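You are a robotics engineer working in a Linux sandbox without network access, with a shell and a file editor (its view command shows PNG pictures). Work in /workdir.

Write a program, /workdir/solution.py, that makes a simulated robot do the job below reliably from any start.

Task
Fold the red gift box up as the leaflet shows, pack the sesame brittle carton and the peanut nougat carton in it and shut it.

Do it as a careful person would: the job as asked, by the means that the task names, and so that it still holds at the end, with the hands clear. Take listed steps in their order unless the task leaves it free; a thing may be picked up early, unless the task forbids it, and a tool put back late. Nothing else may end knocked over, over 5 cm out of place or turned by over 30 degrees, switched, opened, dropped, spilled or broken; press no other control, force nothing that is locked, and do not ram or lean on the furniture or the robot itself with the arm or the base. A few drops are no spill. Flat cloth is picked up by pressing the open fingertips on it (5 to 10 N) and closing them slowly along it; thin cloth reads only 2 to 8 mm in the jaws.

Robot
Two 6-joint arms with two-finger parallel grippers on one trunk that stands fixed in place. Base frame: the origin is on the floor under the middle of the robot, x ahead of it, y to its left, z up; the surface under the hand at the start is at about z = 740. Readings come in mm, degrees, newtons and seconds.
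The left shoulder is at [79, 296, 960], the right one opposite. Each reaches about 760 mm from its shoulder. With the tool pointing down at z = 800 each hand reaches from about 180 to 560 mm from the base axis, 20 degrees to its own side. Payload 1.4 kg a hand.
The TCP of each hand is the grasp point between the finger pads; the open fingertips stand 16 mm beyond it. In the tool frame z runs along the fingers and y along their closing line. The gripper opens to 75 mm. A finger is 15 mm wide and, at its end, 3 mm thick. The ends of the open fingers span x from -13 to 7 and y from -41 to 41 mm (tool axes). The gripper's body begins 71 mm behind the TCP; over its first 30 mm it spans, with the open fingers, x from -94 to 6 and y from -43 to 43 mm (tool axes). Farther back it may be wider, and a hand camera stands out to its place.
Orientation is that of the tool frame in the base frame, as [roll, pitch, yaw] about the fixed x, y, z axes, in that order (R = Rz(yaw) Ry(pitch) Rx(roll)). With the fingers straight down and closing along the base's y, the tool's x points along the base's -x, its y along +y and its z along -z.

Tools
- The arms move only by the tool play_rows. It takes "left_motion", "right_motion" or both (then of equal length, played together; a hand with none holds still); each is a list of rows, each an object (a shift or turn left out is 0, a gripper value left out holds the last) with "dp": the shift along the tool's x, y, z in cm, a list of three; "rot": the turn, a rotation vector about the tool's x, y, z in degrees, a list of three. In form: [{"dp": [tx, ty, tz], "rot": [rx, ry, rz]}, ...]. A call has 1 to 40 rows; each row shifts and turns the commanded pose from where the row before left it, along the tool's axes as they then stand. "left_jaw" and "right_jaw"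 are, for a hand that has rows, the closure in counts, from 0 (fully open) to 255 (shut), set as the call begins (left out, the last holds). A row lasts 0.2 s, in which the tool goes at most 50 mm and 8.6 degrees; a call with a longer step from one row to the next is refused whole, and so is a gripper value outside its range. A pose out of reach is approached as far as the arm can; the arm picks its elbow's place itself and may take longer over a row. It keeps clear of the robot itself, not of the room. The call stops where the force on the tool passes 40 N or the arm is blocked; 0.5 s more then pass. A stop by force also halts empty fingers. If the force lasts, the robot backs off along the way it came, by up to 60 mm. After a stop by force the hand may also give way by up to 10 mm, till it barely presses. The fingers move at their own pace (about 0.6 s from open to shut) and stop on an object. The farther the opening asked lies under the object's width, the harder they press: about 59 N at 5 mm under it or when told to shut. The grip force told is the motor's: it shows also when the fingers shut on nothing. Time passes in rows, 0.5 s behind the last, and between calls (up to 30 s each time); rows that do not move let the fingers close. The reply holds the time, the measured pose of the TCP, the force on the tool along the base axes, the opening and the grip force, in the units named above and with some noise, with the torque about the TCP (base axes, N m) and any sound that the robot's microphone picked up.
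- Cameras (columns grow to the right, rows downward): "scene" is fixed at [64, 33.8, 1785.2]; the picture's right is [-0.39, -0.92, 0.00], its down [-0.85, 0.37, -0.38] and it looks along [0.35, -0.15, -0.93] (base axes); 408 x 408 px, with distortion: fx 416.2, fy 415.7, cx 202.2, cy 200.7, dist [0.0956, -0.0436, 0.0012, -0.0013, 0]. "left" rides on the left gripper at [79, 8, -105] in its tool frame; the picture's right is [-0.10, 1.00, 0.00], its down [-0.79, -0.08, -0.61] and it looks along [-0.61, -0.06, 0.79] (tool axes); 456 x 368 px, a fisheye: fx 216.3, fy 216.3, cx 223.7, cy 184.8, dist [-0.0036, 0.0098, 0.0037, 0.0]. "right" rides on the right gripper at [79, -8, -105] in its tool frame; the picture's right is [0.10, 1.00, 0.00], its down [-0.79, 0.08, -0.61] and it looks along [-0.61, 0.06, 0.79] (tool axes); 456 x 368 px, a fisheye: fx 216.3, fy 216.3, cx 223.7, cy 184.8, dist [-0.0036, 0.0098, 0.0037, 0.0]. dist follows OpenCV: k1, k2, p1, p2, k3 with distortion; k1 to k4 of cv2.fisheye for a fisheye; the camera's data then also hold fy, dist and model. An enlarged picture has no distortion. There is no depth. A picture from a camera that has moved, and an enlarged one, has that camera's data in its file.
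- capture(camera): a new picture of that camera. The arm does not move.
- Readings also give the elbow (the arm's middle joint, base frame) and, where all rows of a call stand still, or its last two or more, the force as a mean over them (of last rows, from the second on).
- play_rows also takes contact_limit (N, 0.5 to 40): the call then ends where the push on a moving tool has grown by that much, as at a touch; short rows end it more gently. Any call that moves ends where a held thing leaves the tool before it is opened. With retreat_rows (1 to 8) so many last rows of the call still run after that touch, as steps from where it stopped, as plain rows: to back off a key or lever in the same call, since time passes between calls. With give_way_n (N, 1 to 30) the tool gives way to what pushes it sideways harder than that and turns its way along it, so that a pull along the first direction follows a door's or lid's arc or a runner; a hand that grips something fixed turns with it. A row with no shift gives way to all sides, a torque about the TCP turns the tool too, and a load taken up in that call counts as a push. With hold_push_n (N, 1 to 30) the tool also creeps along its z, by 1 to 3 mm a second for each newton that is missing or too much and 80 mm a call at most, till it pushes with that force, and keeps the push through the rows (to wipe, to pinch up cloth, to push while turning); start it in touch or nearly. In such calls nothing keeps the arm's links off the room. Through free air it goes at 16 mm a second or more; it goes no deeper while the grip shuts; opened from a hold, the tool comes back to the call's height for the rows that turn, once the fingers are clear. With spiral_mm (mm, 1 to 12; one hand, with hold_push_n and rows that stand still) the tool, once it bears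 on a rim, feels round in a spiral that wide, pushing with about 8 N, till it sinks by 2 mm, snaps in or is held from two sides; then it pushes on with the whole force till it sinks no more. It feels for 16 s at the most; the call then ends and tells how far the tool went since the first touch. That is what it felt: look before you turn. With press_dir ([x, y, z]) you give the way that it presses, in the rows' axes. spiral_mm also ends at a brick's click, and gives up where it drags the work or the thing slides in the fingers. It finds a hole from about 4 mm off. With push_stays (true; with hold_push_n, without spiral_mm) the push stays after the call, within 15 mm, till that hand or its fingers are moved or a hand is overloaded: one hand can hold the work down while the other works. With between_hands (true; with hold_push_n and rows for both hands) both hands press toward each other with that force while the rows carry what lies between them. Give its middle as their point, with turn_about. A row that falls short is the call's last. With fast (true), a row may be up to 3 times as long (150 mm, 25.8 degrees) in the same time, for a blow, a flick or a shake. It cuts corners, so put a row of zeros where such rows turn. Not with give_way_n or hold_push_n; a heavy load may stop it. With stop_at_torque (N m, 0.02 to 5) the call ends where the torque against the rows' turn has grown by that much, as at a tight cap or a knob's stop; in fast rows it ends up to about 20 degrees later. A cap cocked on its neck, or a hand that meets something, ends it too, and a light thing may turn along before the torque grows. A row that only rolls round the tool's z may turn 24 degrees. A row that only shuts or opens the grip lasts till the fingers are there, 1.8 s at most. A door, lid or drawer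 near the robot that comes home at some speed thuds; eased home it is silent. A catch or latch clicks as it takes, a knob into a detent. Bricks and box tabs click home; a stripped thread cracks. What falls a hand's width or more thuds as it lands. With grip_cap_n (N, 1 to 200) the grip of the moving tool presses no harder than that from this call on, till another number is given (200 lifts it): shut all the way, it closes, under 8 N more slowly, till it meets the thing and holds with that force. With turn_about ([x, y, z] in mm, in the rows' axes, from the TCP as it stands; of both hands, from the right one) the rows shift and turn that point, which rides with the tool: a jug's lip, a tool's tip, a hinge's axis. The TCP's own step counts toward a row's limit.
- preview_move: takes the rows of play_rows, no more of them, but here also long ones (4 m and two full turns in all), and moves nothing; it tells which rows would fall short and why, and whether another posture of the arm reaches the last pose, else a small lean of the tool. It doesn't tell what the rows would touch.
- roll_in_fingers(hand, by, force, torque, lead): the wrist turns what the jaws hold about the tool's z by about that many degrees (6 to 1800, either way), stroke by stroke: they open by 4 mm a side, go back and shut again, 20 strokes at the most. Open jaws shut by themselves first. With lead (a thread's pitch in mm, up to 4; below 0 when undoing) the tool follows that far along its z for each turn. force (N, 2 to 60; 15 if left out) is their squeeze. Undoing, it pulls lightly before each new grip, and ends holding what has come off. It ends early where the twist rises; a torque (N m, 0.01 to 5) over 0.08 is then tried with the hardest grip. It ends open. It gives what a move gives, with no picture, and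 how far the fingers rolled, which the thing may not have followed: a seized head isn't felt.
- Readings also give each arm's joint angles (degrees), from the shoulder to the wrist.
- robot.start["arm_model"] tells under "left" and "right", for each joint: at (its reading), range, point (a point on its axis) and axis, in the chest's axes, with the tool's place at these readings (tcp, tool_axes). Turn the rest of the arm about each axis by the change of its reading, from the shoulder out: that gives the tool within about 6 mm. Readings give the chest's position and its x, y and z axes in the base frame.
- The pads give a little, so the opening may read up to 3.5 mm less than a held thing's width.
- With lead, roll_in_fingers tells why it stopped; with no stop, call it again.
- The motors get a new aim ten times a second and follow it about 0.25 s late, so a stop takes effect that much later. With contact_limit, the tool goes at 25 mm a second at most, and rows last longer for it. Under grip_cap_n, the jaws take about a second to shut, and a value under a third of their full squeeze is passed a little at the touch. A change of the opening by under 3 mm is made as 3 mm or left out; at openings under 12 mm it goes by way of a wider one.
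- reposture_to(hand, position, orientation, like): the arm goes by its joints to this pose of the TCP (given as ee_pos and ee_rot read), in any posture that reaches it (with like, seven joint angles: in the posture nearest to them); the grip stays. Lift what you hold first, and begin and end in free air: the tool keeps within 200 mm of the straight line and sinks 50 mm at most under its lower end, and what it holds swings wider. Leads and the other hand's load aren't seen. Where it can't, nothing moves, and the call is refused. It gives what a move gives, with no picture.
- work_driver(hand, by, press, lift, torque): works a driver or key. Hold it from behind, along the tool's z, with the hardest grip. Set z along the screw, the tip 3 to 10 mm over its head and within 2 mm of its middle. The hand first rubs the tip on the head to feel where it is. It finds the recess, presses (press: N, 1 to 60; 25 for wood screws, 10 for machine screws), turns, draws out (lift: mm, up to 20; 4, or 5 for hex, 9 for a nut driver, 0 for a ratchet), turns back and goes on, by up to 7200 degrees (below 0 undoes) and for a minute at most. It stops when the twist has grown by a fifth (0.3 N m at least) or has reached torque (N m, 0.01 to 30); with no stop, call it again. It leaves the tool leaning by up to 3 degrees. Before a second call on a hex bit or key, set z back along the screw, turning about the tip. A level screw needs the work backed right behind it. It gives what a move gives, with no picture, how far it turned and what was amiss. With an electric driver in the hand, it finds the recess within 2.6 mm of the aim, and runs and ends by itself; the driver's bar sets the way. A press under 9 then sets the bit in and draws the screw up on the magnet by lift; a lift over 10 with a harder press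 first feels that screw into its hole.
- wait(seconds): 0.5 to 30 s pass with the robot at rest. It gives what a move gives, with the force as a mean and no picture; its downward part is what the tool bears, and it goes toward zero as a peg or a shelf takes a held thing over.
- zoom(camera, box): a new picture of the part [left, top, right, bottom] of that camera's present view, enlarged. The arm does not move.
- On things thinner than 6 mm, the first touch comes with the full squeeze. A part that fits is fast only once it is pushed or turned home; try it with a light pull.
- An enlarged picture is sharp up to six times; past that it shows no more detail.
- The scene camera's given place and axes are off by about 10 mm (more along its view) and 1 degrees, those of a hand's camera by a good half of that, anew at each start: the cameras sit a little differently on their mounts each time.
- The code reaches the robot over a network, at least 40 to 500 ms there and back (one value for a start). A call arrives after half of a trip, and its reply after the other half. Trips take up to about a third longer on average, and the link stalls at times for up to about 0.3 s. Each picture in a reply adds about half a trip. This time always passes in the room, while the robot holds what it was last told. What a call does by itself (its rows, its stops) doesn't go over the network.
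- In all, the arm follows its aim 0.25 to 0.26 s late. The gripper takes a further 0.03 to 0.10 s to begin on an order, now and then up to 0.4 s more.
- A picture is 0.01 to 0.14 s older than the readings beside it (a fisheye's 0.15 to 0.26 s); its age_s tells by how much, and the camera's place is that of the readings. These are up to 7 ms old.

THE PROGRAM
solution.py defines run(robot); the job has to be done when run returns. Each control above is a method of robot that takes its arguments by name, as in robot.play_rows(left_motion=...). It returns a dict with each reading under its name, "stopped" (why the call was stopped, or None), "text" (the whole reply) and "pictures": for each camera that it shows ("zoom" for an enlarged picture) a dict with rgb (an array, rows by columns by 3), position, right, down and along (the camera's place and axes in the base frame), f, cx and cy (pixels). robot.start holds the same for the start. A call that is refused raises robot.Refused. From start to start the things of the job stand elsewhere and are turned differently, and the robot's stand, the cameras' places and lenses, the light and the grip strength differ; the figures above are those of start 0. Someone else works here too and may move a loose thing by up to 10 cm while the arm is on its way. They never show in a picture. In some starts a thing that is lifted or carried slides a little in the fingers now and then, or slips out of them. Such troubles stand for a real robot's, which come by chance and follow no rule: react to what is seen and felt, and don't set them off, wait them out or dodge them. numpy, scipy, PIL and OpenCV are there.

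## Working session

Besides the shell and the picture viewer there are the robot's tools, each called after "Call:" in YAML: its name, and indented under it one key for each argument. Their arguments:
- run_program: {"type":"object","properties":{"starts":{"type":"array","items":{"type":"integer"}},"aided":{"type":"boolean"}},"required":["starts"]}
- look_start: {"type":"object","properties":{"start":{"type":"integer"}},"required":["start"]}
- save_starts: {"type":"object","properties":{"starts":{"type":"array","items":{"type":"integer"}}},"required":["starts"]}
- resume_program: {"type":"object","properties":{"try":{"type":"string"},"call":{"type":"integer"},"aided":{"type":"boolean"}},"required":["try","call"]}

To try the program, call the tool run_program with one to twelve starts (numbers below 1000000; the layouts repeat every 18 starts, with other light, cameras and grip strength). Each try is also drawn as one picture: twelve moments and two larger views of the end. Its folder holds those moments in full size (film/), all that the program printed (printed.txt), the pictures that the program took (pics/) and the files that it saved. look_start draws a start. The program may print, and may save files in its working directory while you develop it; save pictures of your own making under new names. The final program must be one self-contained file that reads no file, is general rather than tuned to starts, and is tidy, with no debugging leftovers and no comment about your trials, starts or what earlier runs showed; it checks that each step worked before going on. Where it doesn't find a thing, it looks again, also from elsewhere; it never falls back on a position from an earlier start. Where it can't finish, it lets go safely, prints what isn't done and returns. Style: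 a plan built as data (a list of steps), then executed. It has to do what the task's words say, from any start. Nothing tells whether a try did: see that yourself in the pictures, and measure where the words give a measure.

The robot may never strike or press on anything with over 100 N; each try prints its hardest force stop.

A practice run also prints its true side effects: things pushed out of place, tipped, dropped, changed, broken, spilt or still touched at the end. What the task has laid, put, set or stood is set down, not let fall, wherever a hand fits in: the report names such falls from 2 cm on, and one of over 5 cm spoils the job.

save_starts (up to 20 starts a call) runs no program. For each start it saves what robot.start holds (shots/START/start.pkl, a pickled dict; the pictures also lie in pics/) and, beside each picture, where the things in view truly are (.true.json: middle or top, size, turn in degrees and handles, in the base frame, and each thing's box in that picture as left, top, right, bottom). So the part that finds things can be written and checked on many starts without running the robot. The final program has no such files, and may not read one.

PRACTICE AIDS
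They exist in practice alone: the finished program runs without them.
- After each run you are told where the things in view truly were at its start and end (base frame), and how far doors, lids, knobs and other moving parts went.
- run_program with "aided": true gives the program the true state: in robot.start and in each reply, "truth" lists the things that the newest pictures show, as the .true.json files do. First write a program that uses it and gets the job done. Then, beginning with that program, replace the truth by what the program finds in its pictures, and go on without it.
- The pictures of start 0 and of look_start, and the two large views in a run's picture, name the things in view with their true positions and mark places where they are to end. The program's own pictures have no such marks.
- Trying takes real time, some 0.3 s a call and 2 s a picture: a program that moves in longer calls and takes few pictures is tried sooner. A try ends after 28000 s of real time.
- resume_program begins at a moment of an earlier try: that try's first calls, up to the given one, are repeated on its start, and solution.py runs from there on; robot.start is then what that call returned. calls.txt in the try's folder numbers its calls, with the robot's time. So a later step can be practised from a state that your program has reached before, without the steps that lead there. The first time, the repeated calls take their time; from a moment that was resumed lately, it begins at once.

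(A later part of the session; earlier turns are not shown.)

```bash
cd /workdir; cat src/c_view.py src/d_arm.py src/e_belief.py
```

```text
# ---------------------------------------------------------------- pictures

class View:
    """A picture with its lens and the camera's place and axes (right, down, along)."""

    def __init__(self, picture):
        self.rgb = picture['rgb']
        self.place = np.array(picture['position'], float)
        self.rot = matrix(rotvec(np.array([picture['right'], picture['down'], picture['along']], float).T))
        self.focal = np.array([picture['f'], picture.get('fy', picture['f'])])
        self.centre = np.array([picture['cx'], picture['cy']])
        self.fisheye = picture.get('model') == 'fisheye'
        self.dist = picture.get('dist')
        r, g, b = cv2.GaussianBlur(self.rgb.astype('f4'), (0, 0), 0.6).transpose(2, 0, 1)
        self.red = (r - np.maximum(g, b)) / (r + g + 12) - np.maximum(0, (g - b) / (r + 12) - 0.12)
        self.red_step = r - 1.17 * g
        self.shade = np.log(r + 10)
        dark = (np.maximum(r, np.maximum(g, b)) < 0.5 * np.percentile(r, 85)) & (self.red < 0.14)
        self.dark = cv2.dilate(cv2.morphologyEx(dark.astype('u1'), cv2.MORPH_OPEN, np.ones((3, 3))), np.ones((5, 5)))

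    def lens(self, x):
        """Pixels of points given in the camera's own axes."""
        k = self.dist
        if self.fisheye:
            r = np.hypot(x[..., 0], x[..., 1]) + 1e-9
            t = np.arctan2(r, x[..., 2])
            u = x[..., :2] * (t * np.polyval([k[3], k[2], k[1], k[0], 1], np.minimum(t, 1.4) ** 2) / r)[..., None]
        else:
            u = x[..., :2] / np.maximum(x[..., 2:], 1e-3)
            if k is not None:
                a, b = np.moveaxis(np.clip(u, -1.1, 1.1), -1, 0)
                rr = a * a + b * b
                gain = np.polyval([k[4], k[1], k[0], 1], rr)
                u = np.stack([a * gain + 2 * k[2] * a * b + k[3] * (rr + 2 * a * a),
                              b * gain + 2 * k[3] * a * b + k[2] * (rr + 2 * b * b)], -1)
        return u * self.focal + self.centre

    def project(self, points):
        return self.lens((points - self.place) @ self.rot)

    def rays(self, pixels):
        want = (np.asarray(pixels, float) - self.centre) / self.focal
        u = want.copy()
        for _ in range(5):
            if self.fisheye:
                t = np.linalg.norm(u, axis=-1, keepdims=True) + 1e-9
                x = np.concatenate([u / t * np.sin(t), np.cos(t)], -1)
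            else:
                x = np.concatenate([u, np.ones_like(u[..., :1])], -1)
            u = u + want - (self.lens(x) - self.centre) / self.focal
        return unit(x) @ self.rot.T

    def shows(self, pixels):
        height, width = self.rgb.shape[:2]
        within = (pixels > 3).all(-1) & (pixels < [width - 4, height - 4]).all(-1)
        return within & (np.linalg.norm(pixels - self.centre, axis=-1) < 228) if self.fisheye else within


def sample(image, pixels):
    flat = pixels.reshape(-1, pixels.shape[-2], 2).astype('f4')
    values = cv2.remap(image, flat[..., 0], flat[..., 1], cv2.INTER_LINEAR, borderMode=cv2.BORDER_REPLICATE)
    return values.reshape(pixels.shape[:-1] + image.shape[2:])


def outline_points(view, shape):
    """Points of the blank's edges that show against the background: place, panel, pixel and outward normal."""
    panel = EDGES[:, 0].astype(int)
    rot, shift = shape.rot[panel], shape.shift[panel]
    from_inside = np.einsum('ni,ni->n', view.place - shift, rot[:, :, 2]) > CARD / 2
    points = np.einsum('nij,nj->ni', rot, np.c_[EDGES[:, 1:3], from_inside * CARD]) + shift
    pixels = view.project(points)
    along = view.project(points + np.einsum('nij,nj->ni', rot[:, :, :2], EDGES[:, 3:5])) - pixels
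    normals = unit(np.c_[-along[:, 1], along[:, 0]]) * np.where(from_inside, 1, -1)[:, None]
    keep = np.flatnonzero(view.shows(pixels) & ((points - view.place) @ view.rot[:, 2] > 5))
    for off in (1.5, 4, -2.5):
        if len(keep):
            hit = np.isfinite(shape.first_hit(view.place, view.rays(pixels[keep] + off * normals[keep])))
            keep = keep[hit == (off < 0)]
    if len(keep):
        keep = keep[sample(view.dark, pixels[keep]) == 0]
    weight = np.minimum(1, np.linalg.norm(along[keep], axis=1) * 4 / 3)
    return points[keep], panel[keep], pixels[keep], normals[keep], weight


def find_edges(view, pixels, normals, reach):
    """How far along each normal, within its reach, the picture goes from red to not red (nan where it does not)."""
    span = np.ceil(reach.max()) + 3
    steps = np.arange(-span, span + 0.1, 0.5)
    at = pixels[:, None] + steps[None, :, None] * normals[:, None]
    red, level = np.clip(sample(view.red, at), 0.1, 0.3), sample(view.red_step, at)
    offs, at = steps[6:-6], at[:, 6:-6]
    fall = (level[:, 5:-7] - level[:, 7:-5]) / np.maximum(level[:, 1:-11], 8)
    good = red[:, :-12] + red[:, 2:-10] - red[:, 10:-2] - red[:, 12:] > 0.22
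    good &= view.shows(at) & (sample(view.dark, at) == 0) & (np.abs(offs) <= reach[:, None])
    best = np.argmax(np.where(good, np.minimum(fall, 0.5) - 0.4 * np.abs(offs) / (reach[:, None] + 4), -9), 1)
    rows = np.arange(len(best))
    near = np.clip(best[:, None] + np.arange(-3, 4), 0, len(offs) - 1)
    weight = np.clip(fall[rows[:, None], near], 0, None) ** 2 + 1e-9
    return np.where(good[rows, best], (weight * offs[near]).sum(1) / weight.sum(1), np.nan)


def finger_end(view, outward):
    """The pixel of the dark finger's very end in an enlarged picture; outward is the way that it points."""
    level = cv2.GaussianBlur(view.rgb[..., 0].astype('f4'), (0, 0), 1.0)
    dark = level < 0.6 * np.percentile(level, 3) + 0.4 * np.percentile(level, 45)
    count, labels, stats, _ = cv2.connectedComponentsWithStats(dark.astype('u1'))
    rooted = [i for i in range(1, count) if (labels[-1] == i).any() and not (labels[0] == i).any()]
    if not rooted:
        return None
    pixels = np.argwhere(labels == max(rooted, key=lambda i: stats[i, cv2.CC_STAT_AREA]))[:, ::-1]
    ahead = pixels @ outward
    end = pixels[ahead > ahead.max() - view.focal[0] / 120]
    end = end.mean(0) + (ahead.max() - (end @ outward).mean()) * outward
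    radius = view.focal[0] / 12
    filled = (np.linalg.norm(pixels - end, axis=1) < radius).sum() / (np.pi * radius ** 2)
    return end if 0.12 < filled < 0.24 else None


# ---------------------------------------------------------------- the arms

TIP = np.array([1.0, 0.0, 16.0])                            # end of the shut fingers, in the tool frame
STIFFNESS = np.radians([80, 80, 80, 10, 10, 10]) * 1000     # N mm for each degree that a joint trails
STICTION = np.array([0.28, 0.85, 0.45, 0.52, 0.57, 0.42])   # degrees by which a moving joint trails
BACKLASH = np.array([0.18, 0.05, 0.03, 0.08, 0.06, 0.04])
SAG = np.array([0.0, 0.054, 0.138, 0.2, 0.6, 0.0]) / 1000   # degrees unseen by the motor, for each N mm
# What a start changes: joint offsets, shift and tilt of the arm's base, shift and tilt of the camera.
ARM_ERROR = vec(np.zeros(9), -0.15, -0.9, np.zeros(7))
ARM_SPREAD = vec(1, 1, 1, 4, 1.5, 2.5, [15] * 3, 0.3, 0.3, 0.1, [8] * 3, [0.6] * 3)


class Arm:
    """One arm's kinematics, as its motors read them and as they truly are."""
    JOINTS = [0, 1, 3, 4, 5, 6]

    def __init__(self, model, chest, axes):
        axes = np.array(axes, float).T
        self.zero = np.array(model['at'])[self.JOINTS]
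        self.limits = np.array(model['range'])[self.JOINTS]
        self.points = np.array(model['point'])[self.JOINTS] @ axes.T + chest
        self.axes = unit(np.array(model['axis'])[self.JOINTS] @ axes.T)
        self.tcp = axes @ model['tcp'] + chest
        self.tcp_rot = matrix(rotvec(axes @ np.array(model['tool_axes']).T))
        self.error = ARM_ERROR.copy()

    def chain(self, q):
        """The tool's place and axes, and a point and the axis of each joint."""
        rot, shift, points, axes = np.eye(3), np.zeros(3), [], []
        for axis, point, angle in zip(self.axes, self.points, q - self.zero):
            points.append(rot @ point + shift)
            axes.append(rot @ axis)
            step = turn(axis, angle)
            rot, shift = rot @ step, shift + rot @ (point - step @ point)
        return rot @ self.tcp + shift, rot @ self.tcp_rot, np.array(points), np.array(axes)

    def sag(self, q):
        p, rot, points, axes = self.chain(q)
        masses = [((points[1] + points[2]) / 2, 1.3, 2), ((points[2] + points[3]) / 2, 1.0, 3), (points[4], 0.45, 4),
                  (points[5], 0.4, 5), (p + rot @ vec(-22, 0, -111), 0.85, 6)]
        torque = np.zeros(6)
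        for centre, mass, joints in masses:
            torque[:joints] -= 9.81 * mass * np.cross(axes[:joints], centre - points[:joints])[:, 2]
        return SAG * torque

    def base(self):
        rot = matrix(self.error[9:12])
        return rot, self.points[0] - rot @ self.points[0] + self.error[6:9]

    def true_chain(self, q, lead=0.0):
        """Like chain, but in truth, for readings q of joints that last moved the way of lead."""
        p, rot, points, axes = self.chain(q + self.error[:6] + self.sag(q) - BACKLASH * lead)
        tilt, shift = self.base()
        return tilt @ p + shift, tilt @ rot, points @ tilt.T + shift, axes @ tilt.T

    def solve(self, p, rot, q):
        """The readings at which the tool truly has this pose (None out of reach), searched from q."""
        tilt, shift = self.base()
        p, rot, q = tilt.T @ (p - shift), tilt.T @ rot, q + self.error[:6]
        for _ in range(40):
            at, now, points, axes = self.chain(q)
            miss = vec(p - at, 200 * np.radians(rotvec(rot @ now.T)))
            if np.abs(miss).max() < 0.05:
                q = q - self.error[:6] - self.sag(q)
                return q if self.room(q) > 0 else None
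            jac = np.vstack([np.cross(axes, at - points).T, 200 * axes.T])
            step = np.linalg.solve(jac.T @ jac + 25 * np.eye(6), jac.T @ miss)
            q = q + np.degrees(step * min(1, 0.4 / np.abs(step).max()))
        return None

    def room(self, q):
        """Degrees to the nearest joint limit."""
        return np.minimum(q - self.limits[:, 0], self.limits[:, 1] - q).min()


# ---------------------------------------------------------------- what the pictures have shown so far

class Belief:
    """A Kalman filter over the errors of the arms and cameras, the box's place and the angle of each crease."""
    ARM = {'left': slice(0, 18), 'right': slice(18, 36)}
    SCENE, BOX, ANGLES = slice(36, 42), slice(42, 45), slice(45, 45 + len(FOLDS))

    def __init__(self, arms):
        self.arms = arms
        self.mean = vec(ARM_ERROR, ARM_ERROR, np.zeros(9 + len(FOLDS)))
        self.cov = np.diag(vec(ARM_SPREAD, ARM_SPREAD, [15] * 3, [1.2] * 3, 50, 50, 20, [0.3] * len(FOLDS)) ** 2)
        for hand in HANDS:
            arms[hand].error = self.mean[self.ARM[hand]]

    @property
    def origin(self):
        return vec(self.mean[self.BOX][:2], TABLE)

    @property
    def yaw(self):
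        return self.mean[self.BOX][2]

    @property
    def shape(self):
        return Shape(self.mean[self.ANGLES])

    def angle(self, fold):
        return self.mean[self.ANGLES][FOLDS.index(fold)]

    def doubt(self, fold):
        i = self.ANGLES.start + FOLDS.index(fold)
        return np.sqrt(self.cov[i, i])

    def to_box(self, point):
        return (point - self.origin) @ turn(UP, self.yaw)

    def to_room(self, point):
        return point @ turn(UP, self.yaw).T + self.origin

    def assume(self, fold, angle, spread):
        """Forgets a crease's angle and takes this one."""
        i = self.ANGLES.start + FOLDS.index(fold)
        self.cov[i, :] = self.cov[:, i] = 0
        self.mean[i], self.cov[i, i] = angle, spread ** 2

    def loosen(self, mm, degrees, creases=0.0):
        """The box may have been shifted and turned, and its creases bent, by about so much."""
        self.cov[self.BOX, self.BOX] += np.diag([mm, mm, degrees]) ** 2
        self.cov[self.ANGLES, self.ANGLES] += creases ** 2 * np.eye(len(FOLDS))

    def camera(self, shot):
        """A shot's camera in the room: place, axes, and how these shift and turn with the state."""
        jac = np.zeros((6, len(self.mean)))
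        if shot.camera == 'scene':
            error = self.mean[self.SCENE]
            jac[:, self.SCENE] = np.eye(6)
            return shot.mount[0] + error[:3], matrix(error[3:]) @ shot.mount[1], jac
        arm = self.arms[shot.camera]
        p, rot, points, axes = arm.true_chain(shot.q, shot.lead)
        given = rot @ shot.mount[1]
        place = p + rot @ shot.mount[0] + given @ arm.error[12:15]
        part = jac[:, self.ARM[shot.camera]]
        part[:3, :6], part[3:, :6] = np.radians(np.cross(axes, place - points)).T, axes.T
        part[:3, 6:9] = part[3:, 9:12] = np.eye(3)
        part[:3, 9:12] = np.radians(np.cross(np.eye(3), place - points[0])).T
        part[:3, 12:15] = part[3:, 15:18] = given
        return place, given @ matrix(arm.error[15:18]), jac

    def set_view(self, shot, local=np.zeros(6)):
        """Puts the shot's camera into the box frame and tells how it moves there with the state."""
        place, rot, jac = self.camera(shot)
        jac[:2, self.BOX.start:self.BOX.start + 2] = -np.eye(2)
        jac[:, self.BOX.start + 2] = -vec(np.radians(np.cross(UP, place - self.origin)), UP)
        back = turn(UP, -self.yaw)
        shot.place, shot.rot = self.to_box(place) + local[:3], matrix(local[3:]) @ back @ rot
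        return np.vstack([back @ jac[:3], back @ jac[3:]])

    def fit(self, shot):
        """Lays the blank's outline on the picture's and learns from it; returns the share of it that matched."""
        size = len(self.mean)
        before = vec(self.mean, np.zeros(6))
        prior = np.diag(vec(np.zeros(size), [shot.play] * 3, [shot.play / 4] * 3) ** 2)
        prior[:size, :size] = self.cov
        firmness = np.linalg.inv(prior)
        state, share = before.copy(), 0.0
        for widen in (3, 2.5, 1.8, 1.2, 0.7, 0.4, 0.2, 0.1):
            moves = np.c_[self.set_view(shot, state[size:]), np.eye(6)]
            shape = self.shape
            points, panel, pixels, normals, weight = outline_points(shot, shape)
            if len(points) < 10:
                share = 0.0
                break
            pull = np.stack([((shot.project(points + 0.1 * e) - pixels) * normals).sum(1) * 10 for e in np.eye(3)], 1)
            jac = -np.c_[pull, np.radians(np.cross(points - shot.place, pull))] @ moves
            swing = np.cross(shape.axis[None], points[:, None] - shape.pivot[None])
            jac[:, self.ANGLES] = np.radians(np.einsum('nkj,nj->nk', swing, pull)) * CARRIED[panel]
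            reach = np.minimum(widen * np.sqrt(((jac @ prior) * jac).sum(1)), 12 * widen) + 2.5
            miss = find_edges(shot, pixels, normals, reach)
            found = np.isfinite(miss)
            miss, step = np.where(found, miss, 0), np.zeros(len(state))
            for scale in (2, 3, 4, 5, 5):
                trust = found * weight / ((1 + ((miss - jac @ step) * scale / reach) ** 2) * (0.6 + reach / 6)) ** 2
                gained = firmness + jac.T @ (jac * trust[:, None])
                step = np.linalg.solve(gained, jac.T @ (trust * miss) - firmness @ (state - before))
            state += step
            self.mean[:] = state[:size]
            shot.matched = np.bincount(panel, found & (np.abs(miss - jac @ step) < 1), len(NAMES))
            shot.sought = np.bincount(panel, minlength=len(NAMES))
            share = shot.matched.sum() / len(points)
        if share < 0.45:
            self.mean[:] = before[:size]
            self.set_view(shot)
        else:
            self.set_view(shot, state[size:])
            self.cov = np.linalg.inv(gained)[:size, :size]
        return share

    def finger_ray(self, shot, point):
        """The way from a hand's camera to a point of its tool, in the camera's axes."""
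        error = self.arms[shot.camera].error
        return unit(((point - shot.mount[0]) @ shot.mount[1] - error[12:15]) @ matrix(error[15:18]))

    def learn_finger(self, shot, point, pixel):
        """Learns from where a known point of the tool shows in its own camera."""
        columns = np.arange(12, 18) + self.ARM[shot.camera].start
        before = self.mean.copy()
        for _ in range(3):
            expected = shot.lens(self.finger_ray(shot, point))
            jac = np.zeros((2, len(self.mean)))
            for i in columns:
                self.mean[i] += 0.01
                jac[:, i] = (shot.lens(self.finger_ray(shot, point)) - expected) / 0.01
                self.mean[i] -= 0.01
            gain = self.cov @ jac.T @ np.linalg.inv(jac @ self.cov @ jac.T + (shot.focal[0] / 800) ** 2 * np.eye(2))
            self.mean[:] = before + gain @ (pixel - expected + jac @ (self.mean - before))
        self.cov -= gain @ jac @ self.cov
```

```bash
cd /workdir; cat src/f_rig.py dev/dev.py dev/g8.py
```

```text
# ---------------------------------------------------------------- moving and looking

FINGER_END = np.array([6.0, 2.0, 15.5])      # as the hand's camera sees it; y counts from the finger's inner face


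def aim(at, heading, lean=(0, 0), force=(0, 0, 0), point=TIP):
    """A waypoint: the tool's point is at this place and pushes with this force, the tool standing as tool() says."""
    return vec(at, heading, lean, force, point)


def lowest(heading, lean=(0, 0), opening=0.0):
    """The point of the fingers' ends that comes down on the table first."""
    down = np.clip(-tool(heading, *lean)[2] * 20, -1, 1)
    return TIP + [5 * down[0], (2 + opening / 2) * down[1], 0]


class Rig:
    """The robot, moved along waypoints of its fingertips' true places."""

    def __init__(self, robot):
        self.robot, self.reading = robot, robot.start
        chest, axes = np.array(self.reading['chest position']), self.reading['chest axes']
        self.arms = {hand: Arm(self.reading['arm_model'][hand], chest, axes) for hand in HANDS}
        self.belief = Belief(self.arms)
        self.sent, self.planned, self.force, self.lead, self.mount = {}, {}, {}, {}, {}
        for hand in HANDS:
            self.take_over(hand)
            view, (p, rot) = View(self.reading['pictures'][hand]), self.sent[hand]
            self.mount[hand] = (view.place - p) @ rot, rot.T @ view.rot
        view = View(self.reading['pictures']['scene'])
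        self.mount['scene'] = view.place, view.rot

    def call(self, control, **arguments):
        reply = getattr(self.robot, control)(**arguments)
        if 'clock' in reply:
            self.reading = reply
        return reply

    def joints(self, hand):
        return np.array(self.reading[hand + '_joint angles'])[Arm.JOINTS]

    def take_over(self, hand):
        """Goes on from where the hand is read to be."""
        rot = Rotation.from_euler('xyz', self.reading[hand + '_ee_rot'], degrees=True).as_matrix()
        self.sent[hand] = np.array(self.reading[hand + '_ee_pos'], float), rot
        self.planned[hand], self.force[hand], self.lead[hand] = self.joints(hand), np.zeros(3), np.zeros(6)

    def start_afresh(self, stopped):
        """After a call that fell short: makes the robot's aim and ours the same again."""
        for hand in HANDS:
            if not stopped:
                try:
                    self.call('reposture_to', hand=hand, position=self.reading[hand + '_ee_pos'],
                              orientation=self.reading[hand + '_ee_rot'], like=self.reading[hand + '_joint angles'])
                except self.robot.Refused:
                    pass
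            self.take_over(hand)

    def tip(self, hand, point=TIP):
        """Where a point of the tool truly is, in the room."""
        p, rot, _, _ = self.arms[hand].true_chain(self.joints(hand), self.lead[hand])
        return p + rot @ point

    def natural(self, hand, at):
        """The heading at which this hand's wrist is not rolled."""
        x, y = self.arms[hand].points[0][:2] - at[:2]
        return np.degrees(np.arctan2(y, x)) % 360

    def present(self, hand, point=TIP):
        """The waypoint, in the room, that the hand was last sent to."""
        p, rot, _, _ = self.arms[hand].true_chain(self.planned[hand])
        back = -rot[:, 2]
        lean = unit(back[:2]) * np.degrees(np.arccos(np.clip(back[2], -1, 1)))
        upright = matrix([lean[1], -lean[0], 0]) @ rot
        return aim(p + rot @ point, np.degrees(np.arctan2(upright[1, 0], upright[0, 0])), lean, self.force[hand], point)

    def on_box(self, waypoint):
        """Turns a waypoint of the box frame into one of the room."""
        spin = turn(UP, self.belief.yaw)
        at, heading, lean, force, point = np.split(waypoint, [3, 4, 6, 9])
        return aim(self.belief.to_room(at), heading + self.belief.yaw, spin[:2, :2] @ lean, spin @ force, point)

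    def posture(self, hand, waypoint, near=None):
        rot = tool(*waypoint[3:6])
        near = vec(30, 30, 90, 50, 90, 0) if near is None else near
        return self.arms[hand].solve(waypoint[:3] - rot @ waypoint[9:], rot, near)

    def row(self, hand, waypoint):
        """The row that brings the hand to a waypoint, allowing for its soft and sticking joints."""
        arm = self.arms[hand]
        q = self.posture(hand, waypoint, self.planned[hand])
        if q is None:
            raise GiveUp(f'the {hand} hand cannot reach {np.round(waypoint[:6])}')
        self.lead[hand] = np.clip(self.lead[hand] + (q - self.planned[hand]) / 0.1, -1, 1)
        self.planned[hand], self.force[hand] = q, waypoint[6:9]
        p, rot, points, axes = arm.chain(q)
        torque = np.cross(axes, p + rot @ waypoint[9:] - points) @ waypoint[6:9]
        p, rot, _, _ = arm.chain(q + torque / STIFFNESS + (STICTION + BACKLASH) * self.lead[hand])
        (last_p, last_rot), self.sent[hand] = self.sent[hand], (p, rot)
        return {'dp': ((p - last_p) @ last_rot / 10).tolist(), 'rot': rotvec(last_rot.T @ rot).tolist()}

    def move(self, paths, speed=120, rest=0, jaws=None, **options):
        """Moves each hand of paths through its waypoints (in the room), the hands keeping step."""
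        plans = {hand: [self.present(hand, path[0][9:])] + [w.copy() for w in path] for hand, path in paths.items()}
        stages = max(map(len, plans.values()))
        for hand, plan in plans.items():
            plan += [plan[-1]] * (stages - len(plan))
            for w in plan:
                w[3] = self.natural(hand, w) + wrap(w[3] - self.natural(hand, w))
        kept = [dict(d) for d in (self.sent, self.planned, self.force, self.lead)]
        rows = {hand: [] for hand in plans}
        try:
            for k in range(1, stages):
                changes = [np.split(plan[k] - plan[k - 1], [3, 6, 9]) for plan in plans.values()]
                count = max(max(np.linalg.norm(shift) * 5 / speed, np.linalg.norm(spin) / min(6, speed / 8),
                                np.linalg.norm(force) / 2, 1) for shift, spin, force, _ in changes)
                for t in np.linspace(0, 1, int(np.ceil(count)) + 1)[1:]:
                    for hand, plan in plans.items():
                        rows[hand].append(self.row(hand, plan[k - 1] + t * (plan[k] - plan[k - 1])))
        except GiveUp:
            self.sent, self.planned, self.force, self.lead = kept
            raise
        for hand, opening in (jaws or {}).items():
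            options[hand + '_jaw'] = int(round(255 * (1 - opening / 75)))
        total = len(next(iter(rows.values()))) + rest
        for first in range(0, total, 40):
            motions = {hand + '_motion': (r + [{}] * rest)[first:first + 40] for hand, r in rows.items()}
            reply = self.call('play_rows', **motions, **options)
            if reply['stopped'] or 'out of reach' in reply['text']:
                self.start_afresh(bool(reply['stopped']))
                return False
        return True

    def go(self, left=None, right=None, **options):
        """Like move, with waypoints of the box frame."""
        paths = {'left': left, 'right': right}
        return self.move({hand: [self.on_box(w) for w in path] for hand, path in paths.items() if path}, **options)

    def jaws(self, cap=200, **openings):
        self.move({hand: [self.present(hand)] for hand in openings}, jaws=openings, rest=4, grip_cap_n=cap)

    def shot(self, camera, box=None):
        """A new picture, or an enlarged part of one, with what is needed to place its camera."""
        if box is None:
            shot = View(self.call('capture', camera=camera)['pictures'][camera])
        else:
            shot = View(self.call('zoom', camera=camera, box=[int(v) for v in box])['pictures']['zoom'])
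        shot.camera, shot.mount, shot.play = camera, self.mount[camera], 0.3
        if camera in HANDS:
            shot.q, shot.lead = self.joints(camera), self.lead[camera]
            shot.play = 0.5 + 0.15 * np.linalg.norm(self.force[camera])
        return shot

    def learn_fingers(self, hand, whole):
        """Finds the ends of the open fingers in their camera; returns how many it found."""
        found = 0
        for side in (-1, 1):
            point = (FINGER_END + [0, self.reading[hand + '_opening'] / 2, 0]) * [1, side, 1]
            middle = whole.lens(self.belief.finger_ray(whole, point))
            close = self.shot(hand, vec(middle - [38, 34], middle + [38, 34]))
            ends = [close.lens(self.belief.finger_ray(close, point + [ahead, 0, 0])) for ahead in (0, 1)]
            pixel = finger_end(close, unit(ends[1] - ends[0]))
            if pixel is not None and np.linalg.norm(pixel - ends[0]) < close.focal[0] / 7:
                self.belief.learn_finger(close, point, pixel)
                found += 1
        return found


import pickle,base64,zlib,time
np.set_printoptions(precision=1,suppress=True,linewidth=200)
TRUTH={};FRESH=[];CALLS=[0];SHOTS=[]
def tname(n):
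    n=n.replace('red gift box ','').replace(' wall top',' top').replace(' wall','').replace('lid wing','wing').replace(' flap','');return n
def note(r):
    if 'truth' in r:
        FRESH[:]=[tname(t['name']) for t in r['truth']]
        for t in r['truth']: TRUTH[tname(t['name'])]=t
_call=Rig.call
def call(self,control,**kw):
    r=_call(self,control,**kw);note(r);CALLS[0]+=1
    if control=='play_rows':
        extra=[l for l in r['text'].split('\n') if l and not l.startswith(('left_','right_','clock','chest','left joints','right joints','stops so far'))]
        if extra or r['stopped']: print('   >>',CALLS[0],r['stopped'],[e[:200] for e in extra])
    return r
Rig.call=call
def short(n): return ''.join(w[0] for w in n.split()) if ' ' in n else n
def tangles(): return ' '.join(short(n)+'=%.1f'%TRUTH[n]['now'] for n in FOLDS if n in FRESH and abs(TRUTH[n]['now'])>0.7)
def bangles(b): return ' '.join(short(n)+'=%.1f(%.1f)'%(b.angle(n),b.doubt(n)) for n in FOLDS if abs(b.angle(n))>1.5)
def tbox():
    t=TRUTH.get('red gift box');return t and (t['centre'],t['yaw'],t['tilt'])
def now(n): return TRUTH[n]['now'] if n in FRESH else np.nan
_fit=Belief.fit
def fit(self,shot):
    m,c=self.mean.copy(),self.cov.copy()
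    s=_fit(self,shot)
    SHOTS.append(dict(call=CALLS[0],camera=shot.camera,mount=shot.mount,play=shot.play,q=getattr(shot,'q',None),lead=getattr(shot,'lead',None),m0=m,c0=c,m1=self.mean.copy(),share=s,place=shot.place,rot=shot.rot,truth={n:TRUTH[n].get('now') for n in FRESH}))
    return s
Belief.fit=fit
def checkpoint(obj,name):
    rig=getattr(obj,'rig',obj);robot,reading=rig.robot,rig.reading;rig.robot=None;rig.reading={k:v for k,v in reading.items() if k!='pictures'}
    flat=lambda o:{k:v for k,v in o.__dict__.items() if k not in('rig','belief','arms')}
    pickle.dump(dict(calls=CALLS[0],rig=flat(rig),belief=flat(rig.belief),arms={h:flat(a) for h,a in rig.arms.items()},job=flat(obj) if obj is not rig else {},truth=TRUTH),open('ck_%s.pkl'%name,'wb'))
    rig.robot,rig.reading=robot,reading
    print('CHECKPOINT',name,'call',CALLS[0],'t=%.0f'%reading['clock'])
def restore(robot):
    d=pickle.loads(zlib.decompress(base64.b64decode(STATE)))
    rig=Rig.__new__(Rig);rig.__dict__.update(d['rig']);rig.robot=robot;rig.arms={}
    for h in HANDS: a=rig.arms[h]=Arm.__new__(Arm);a.__dict__.update(d['arms'][h])
    b=rig.belief=Belief.__new__(Belief);b.__dict__.update(d['belief']);b.arms=rig.arms
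    for h in HANDS: rig.arms[h].error=b.mean[b.ARM[h]]
    CALLS[0]=d['calls'];TRUTH.update(d['truth']);note(robot.start)
    return rig,d['job']
def dump(rig): pickle.dump((SHOTS,{h:a.__dict__ for h,a in rig.arms.items()}),open('shots.pkl','wb'))
PARK={'left':aim([300,280,930],180),'right':aim([300,-280,930],180)}
def quick_cal(robot):
    note(robot.start);g=Rig(robot);b=g.belief
    t=TRUTH['red gift box'];b.mean[b.BOX]=[*t['centre'][:2],t['yaw']];b.cov[b.BOX,b.BOX]=np.diag([1,1,.5])
    c=b.origin
    g.move({h:[PARK[h]] for h in HANDS},jaws={h:75 for h in HANDS})
    for h,s in(('left',1),('right',-1)):
        for k,(d,hd,ln) in enumerate([((-40,40,150),-20,(0,0)),((-60,60,110),-80,(0,20)),((-50,0,110),30,(-20,0)),((0,30,100),-40,(-20,25))]):
            g.move({h:[aim(c+vec(d)*[1,s,1],180+s*hd,vec(ln)*[1,s])]},rest=1)
            shot=g.shot(h)
            if k==0: g.learn_fingers(h,shot)
            b.fit(shot)
        g.learn_fingers(h,shot)
        g.move({h:[PARK[h]]})
    return g
def cam_tool(g,shot):
    e=g.arms[shot.camera].error
    given=shot.rot@matrix(e[15:18]).T;R=given@shot.mount[1].T
    return shot.place-given@e[12:15]-R@shot.mount[0],R
def low(at,heading,lean=(0,0),force=(0,0,0),opening=0): return aim(at,heading,lean,force,lowest(heading,lean,opening))
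def look(g,h,mm=1,deg=.5,cr=.3,tag=''):
    b=g.belief;b.loosen(mm,deg,cr);s=g.shot(h);sh=b.fit(s);print(' look',tag,h,'%.2f/%d'%(sh,s.sought.sum()),b.mean[b.BOX],tbox(),'|',bangles(b),'|',tangles());return s
def drag2(g,goal,yaw,f=3.5):
    b=g.belief;c=b.origin;d=wrap(yaw-b.yaw);n=max(2,int(abs(d)/8)+1)
    P={}
    for h,s in(('left',1),('right',-1)):
        r=turn(UP,-d/2)@vec(0,s*100,0);P[h]=[c+(vec(goal,TABLE)-c)*t+turn(UP,d*t)@r+[0,0,CARD] for t in np.linspace(0,1,n+1)]
    W=lambda h,p,z=0,F=(0,0,0):low(p+[0,0,z],180,(-5,20 if h=='left' else -20),F)
    g.move({h:[W(h,P[h][0],60),W(h,P[h][0],8)] for h in HANDS},jaws={h:0 for h in HANDS})
    g.move({h:[W(h,P[h][0],-1),W(h,P[h][0],-1,(0,0,-f))] for h in HANDS},speed=20)
    F=lambda h,i:0.55*(f+1)*unit(P[h][i]-P[h][i-1])+[0,0,-f]
    g.move({h:[W(h,P[h][i],-1,F(h,i)) for i in range(1,n+1)]+[W(h,P[h][-1],-1,(0,0,-f))] for h in HANDS},speed=50)
    g.move({h:[W(h,P[h][-1],10),W(h,P[h][-1],90)] for h in HANDS},rest=1)
    b.mean[b.BOX]=[*goal,b.yaw+d];look(g,'left',8,3);look(g,'right',0,0)
def prise(g,h,edge,out,heading,radius,top,N,holder,holdat,holdhead,holdlean,side=(0,0),back=(4,20),speed=25,HF=30):
    b=g.belief;out=vec(out,0);edge=vec(edge,0);side=vec(side)
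    tipy=37.5*np.sign(tool(heading)[:,1]@out)
    pt=lowest(heading,side+back[0]*out[:2]);pt[1]=tipy
    W=lambda r,z,f=0,up=0,bk=back[0]:aim(edge+out*r+[0,0,z],heading,side+bk*out[:2],-f*out+[0,0,up],pt)
    Hd=lambda z,f=0,dn=0:low(vec(holdat,z),holdhead,holdlean,f*out+[0,0,-dn])
    g.go(**{h:[W(3,60),W(3,9)],holder:[Hd(60),Hd(9)]},jaws={h:75,holder:75},rest=1);look(g,h)
    g.go(**{h:[W(3,0),W(3,-.5,0,-3)],holder:[Hd(1),Hd(1,0,HF)]},speed=20)
    g.go(**{h:[W(-1,-.5,N+2,-3),W(-1,-.5,N,-1.5)],holder:[Hd(1,N*.6,HF)]},speed=25);p0=b.to_box(g.tip(h,pt))
    path=[]
    for th in np.arange(6,top+1,6):
        n=N*np.interp(th,[0,24,top],[1,1,.5])
        path.append(W(radius*(cos(th)-1),radius*sin(th),n*cos(th),1.5-n*sin(th),np.interp(th,[6,36],back)))
    g.go(**{h:path},speed=speed);print(h,edge,p0,'->',b.to_box(g.tip(h,pt)),tangles(),tbox())
    last=path[-1].copy();last[6:9]=0;away=last.copy();away[:3]+=out*radius*.7+[0,0,5];up=away.copy();up[2]=90
    g.go(**{h:[last,away,up],holder:[Hd(1,0,10),Hd(1,0,10),Hd(80)]},speed=70,rest=1)
    g.shot(h);g.shot('scene');print('   rest',tangles(),tbox())

def shape_with(b,**ang):
    a=b.mean[b.ANGLES].copy()
    for k,v in ang.items():
        for i,n in enumerate(FOLDS):
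            if k==short(n): a[i]=v
    return Shape(a)
def tip(g,h,p=TIP): return g.belief.to_box(g.tip(h,p))
def rep(g,tag,h=None,p=TIP):
    print(tag,'t=%.0f'%g.reading['clock'],'' if h is None else '%s F%s'%(tip(g,h,p),vec(g.reading[h+'_force'])@turn(UP,g.belief.yaw)),tangles(),tbox())
def holder(at,heading,lean,opening=75):
    if np.isscalar(lean): lean=lean*vec(cos(heading),sin(heading))
    pt=lowest(heading,lean)
    back=-tool(heading,*lean)[:,2]
    return lambda z,F=(0,0,0):aim(vec(at,1)+back*(z-1)/back[2],heading,lean,F,pt)
def prise2(g,h,edge,out,heading,radius,top,other,Hd,N=9,D=4,side=(0,0),op=30,HF=20):
    b=g.belief;out=vec(out,0);edge=vec(edge,0);side=vec(side)
    pt=lowest(heading,side+7*out[:2]);pt[1]=op/2*np.sign(tool(heading)[:,1]@out)
    W=lambda r,z,f=0,up=0,bk=7:aim(edge+out*r+[0,0,z],heading,side+bk*out[:2],-f*out+[0,0,up],pt)
    g.go(**{h:[W(3,70),W(3,9)],other:[Hd(70),Hd(9)]},jaws={h:op,other:75},rest=1);look(g,h)
    g.go(**{h:[W(3,0),W(3,-.5,0,-D)],other:[Hd(1),Hd(1,(0,0,-HF))]},speed=20)
    g.go(**{h:[W(-1,-.5,N+2,-D),W(-1,-.5,N,-D/2)],other:[Hd(1,N*.5*out+[0,0,-HF])]},speed=25);rep(g,'engaged',h,pt)
    def arc(th):
        n=np.interp(th,[0,24,54],[N,N,0]);be=np.interp(th,[6,36],[7,20]);s=np.interp(th,[24,70],[0,12]);ft=np.interp(th,[24,54],[0,2])
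        r,z=(radius*cos(th)-s*sin(be),radius*sin(th)-s*cos(be)) if th<=70 else ((radius-12)*cos(th)+.8*sin(th),(radius-12)*sin(th))
        return W(r-radius,z,n*cos(th)+ft*sin(th),np.interp(th,[0,24,54],[1.5,1.5,0])-n*sin(th)+ft*cos(th),be)
    return arc,pt

def prise3(g,h,edge,out,heading,radius,top,other,Hd,N=8,D=4,side=(0,0),op=30,HF=20,first=20):
    b=g.belief;out=vec(out,0);edge=vec(edge,0);side=vec(side)
    pt=lowest(heading,side+7*out[:2]);pt[1]=op/2*np.sign(tool(heading)[:,1]@out)
    W=lambda r,z,f=0,up=0,bk=7:aim(edge+out*r+[0,0,z],heading,side+bk*out[:2],-f*out+[0,0,up],pt)
    g.go(**{h:[W(3,50),W(3,9)],other:[Hd(60),Hd(9)]},jaws={h:op,other:75},rest=1);look(g,h)
    g.go(**{h:[W(3,0),W(3,-.5,0,-D)],other:[Hd(1),Hd(1,(0,0,-HF))]},speed=20)
    g.go(**{h:[W(-1,-.5,N+2,-D),W(-1,-.5,N,-D/2)],other:[Hd(1,N*.5*out+[0,0,-HF])]},speed=25);rep(g,'engaged',h,pt)
    A=lambda th,n,s,be:W(radius*(cos(th)-1)-s*sin(be),radius*sin(th)-s*cos(be),n*cos(th),1.5-n*sin(th),be)
    g.go(**{h:[A(th,N,0,np.interp(th,[6,36],[7,20])) for th in np.linspace(0,first,4)[1:]]},speed=40);rep(g,'first',h,pt)
    g.go(**{h:[W(8,radius*sin(first),bk=12),W(8,8,bk=15)]},speed=60);rep(g,' rest',h,pt)
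    g.go(**{h:[W(6,0,bk=15),W(4,-.5,0,-2,15),W(-1,-.5,5,-2,15)]},speed=25);rep(g,'engaged',h,pt)
    def arc(th):
        n=np.interp(th,[0,24,54],[5,5,0]);be=np.interp(th,[6,36],[15,20]);s=np.interp(th,[5,24,70],[4,5,12]);ft=np.interp(th,[24,54],[0,2])
        r,z=(radius*cos(th)-s*sin(be),radius*sin(th)-s*cos(be)) if th<=70 else ((radius-12)*cos(th)+.8*sin(th),(radius-12)*sin(th))
        return W(r-radius,z,n*cos(th)+ft*sin(th),np.interp(th,[0,24,54],[1.5,1.5,0])-n*sin(th)+ft*cos(th),be)
    g.go(**{h:[arc(t) for t in np.arange(12,top+1,6)]},speed=40);rep(g,'top',h,pt)
    w=arc(top);w[6:9]=0;v=w.copy();v[:3]=edge+out*8+[0,0,w[2]];u=v.copy();u[2]=70
    g.go(**{h:[w,v,u],other:[Hd(1,(0,0,-HF)),Hd(1),Hd(80)]},speed=70,rest=1);rep(g,' rest')

def prise4(g,h,edge,out,heading,radius,top,other,Hd,N=10,D=4,side=(0,0),op=30,HF=20,be=7,steps=1):
    b=g.belief;out=vec(out,0);edge=vec(edge,0);side=vec(side)
    pt=lowest(heading,side+be*out[:2]);pt[1]=op/2*np.sign(tool(heading)[:,1]@out)
    W=lambda r,z,f=0,up=0:aim(edge+out*r+[0,0,z],heading,side+be*out[:2],-f*out+[0,0,up],pt)
    g.go(**{h:[W(3,50),W(3,9)],other:[Hd(60),Hd(9)]},jaws={h:op,other:75},rest=1);b.loosen(1,.5);b.fit(g.shot(h))
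    g.go(**{h:[W(3,0),W(3,-.5,0,-D)],other:[Hd(1),Hd(1,(0,0,-HF))]},speed=20)
    g.go(**{h:[W(-1,-.5,N,-D),W(-1,-.5,N,-D/2)],other:[Hd(1,N*.5*out+[0,0,-HF])]},speed=25);rep(g,'engaged',h,pt)
    A=lambda th,n:W(radius*(cos(th)-1),radius*sin(th),n*cos(th),2-n*sin(th))
    for part in np.array_split(np.linspace(0,top,9)[1:],steps):
        g.go(**{h:[A(th,N) for th in part]},speed=40);rep(g,' at %.0f'%part[-1],h,pt)
    g.go(**{h:[A(top,0),W(8,radius*sin(top)),W(8,60)],other:[Hd(1,(0,0,-HF)),Hd(1),Hd(80)]},speed=70,rest=1);g.shot(h);rep(g,' rest')
def run(robot):
    g,_=restore(robot);b=g.belief
    prise4(g,'left',(-30,-111.8),(0,-1),180,58.3,54,'right',holder((5,60),0,28),side=(-18,0))
    b.assume('front',22,10);look(g,'left')
    g.go(right=[aim([180,120,80],-90,(10,-15))])
    prise4(g,'right',(119.7,168),(1,0),-90,49.7,54,'left',holder((-45,165),-145,25),side=(0,-15))
    b.assume('right wing',20,10);look(g,'right')
    Hd=holder((-25,-8),180,25,60)
    def W(th,lid,rw,pn,p,ln,f,off=5):
        S=shape_with(b,rw=rw,back=th,lid=lid);return aim(S.place(pn,(*p,-off+.8)),-90,ln,S.rot[2][:,2]*f)
    g.go(left=[Hd(80),Hd(9)],right=[aim([140,160,40],-90,(45,-15)),aim([135,165,9],-90,(45,-15))],jaws={'right':0,'left':60})
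    g.go(left=[Hd(1),Hd(1,(0,0,-15))],right=[aim([130,168,6],-90,(45,-15)),aim([106,168,6],-90,(45,-15))],speed=20);rep(g,'under','right')
    for a in((10,5,28,'right wing',(100,165),(48,-12),.5),(20,8,30,'right wing',(94,160),(50,-10),.5),(32,10,32,'right wing',(90,152),(50,-5),1),(45,11,33,'right wing',(86,144),(50,0),1),(60,12,33,'right wing',(82,136),(48,5),1.5),(74,12,33,'right wing',(80,130),(46,10),1.5)):
        g.go(right=[W(*a)],speed=50);rep(g,'back %d'%a[0],'right')
    g.call('wait',seconds=10)
    g.go(right=[W(55,8,25,'right wing',(84,138),(48,5),0),W(36,5,25,'right wing',(90,145),(48,0),0,8)],speed=60,rest=1);rep(g,'rest')
    H2=holder((-172,-5),180,30)
    g.go(left=[Hd(1),Hd(90),H2(90),H2(9)],jaws={'left':75});g.go(left=[H2(1),H2(1,(0,0,-15))],speed=20);checkpoint(g,'back1')
    for a in((50,8,28,'right wing',(82,138),(50,5),1),(62,12,33,'right wing',(76,126),(48,10),1.5),(72,10,25,'back',(68,108),(44,12),2),(85,8,25,'back',(62,100),(40,15),2.5),(110,8,25,'back',(55,100),(30,5),3),(130,8,25,'back',(55,100),(24,-5),3),(146,8,25,'back',(55,100),(20,-10),3)):
        g.go(right=[W(*a)],speed=50);rep(g,'back %d'%a[0],'right')
    g.shot('scene');g.call('wait',seconds=25)
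    g.go(right=[W(t,8,25,'back',(55,100),l,0) for t,l in((125,(24,-5)),(105,(32,5)),(80,(42,12)))]+[aim([150,85,70],-90,(42,5)),aim([200,20,110],-90,(20,0))],speed=80,rest=1);rep(g,'rest')
    F=lambda th,f=0:aim(shape_with(b,front=th).place('front',(30,-99.5,-2)),0,(10,-25),[0,f*sin(th),f*cos(th)])
    g.go(right=[aim([60,-130,100],0,(10,-25)),aim([30,-125,10],0,(10,-25))])
    g.go(right=[aim([30,-108,12],0,(10,-25))]+[F(t,np.interp(t,[30,100],[1,3])) for t in(35,50,65,80,95,110,122,134,146)],speed=50,rest=1);rep(g,'front','right')
    g.call('wait',seconds=25)
    g.go(right=[F(t) for t in(120,100,75)]+[aim([40,-80,110],0,(10,-25))],speed=80,rest=1)
    for n,v in(('front',87),('back',87),('lid',5),('right wing',22)): b.assume(n,v,5)
    look(g,'right');g.shot('scene');rep(g,'rest');checkpoint(g,'walls')
```

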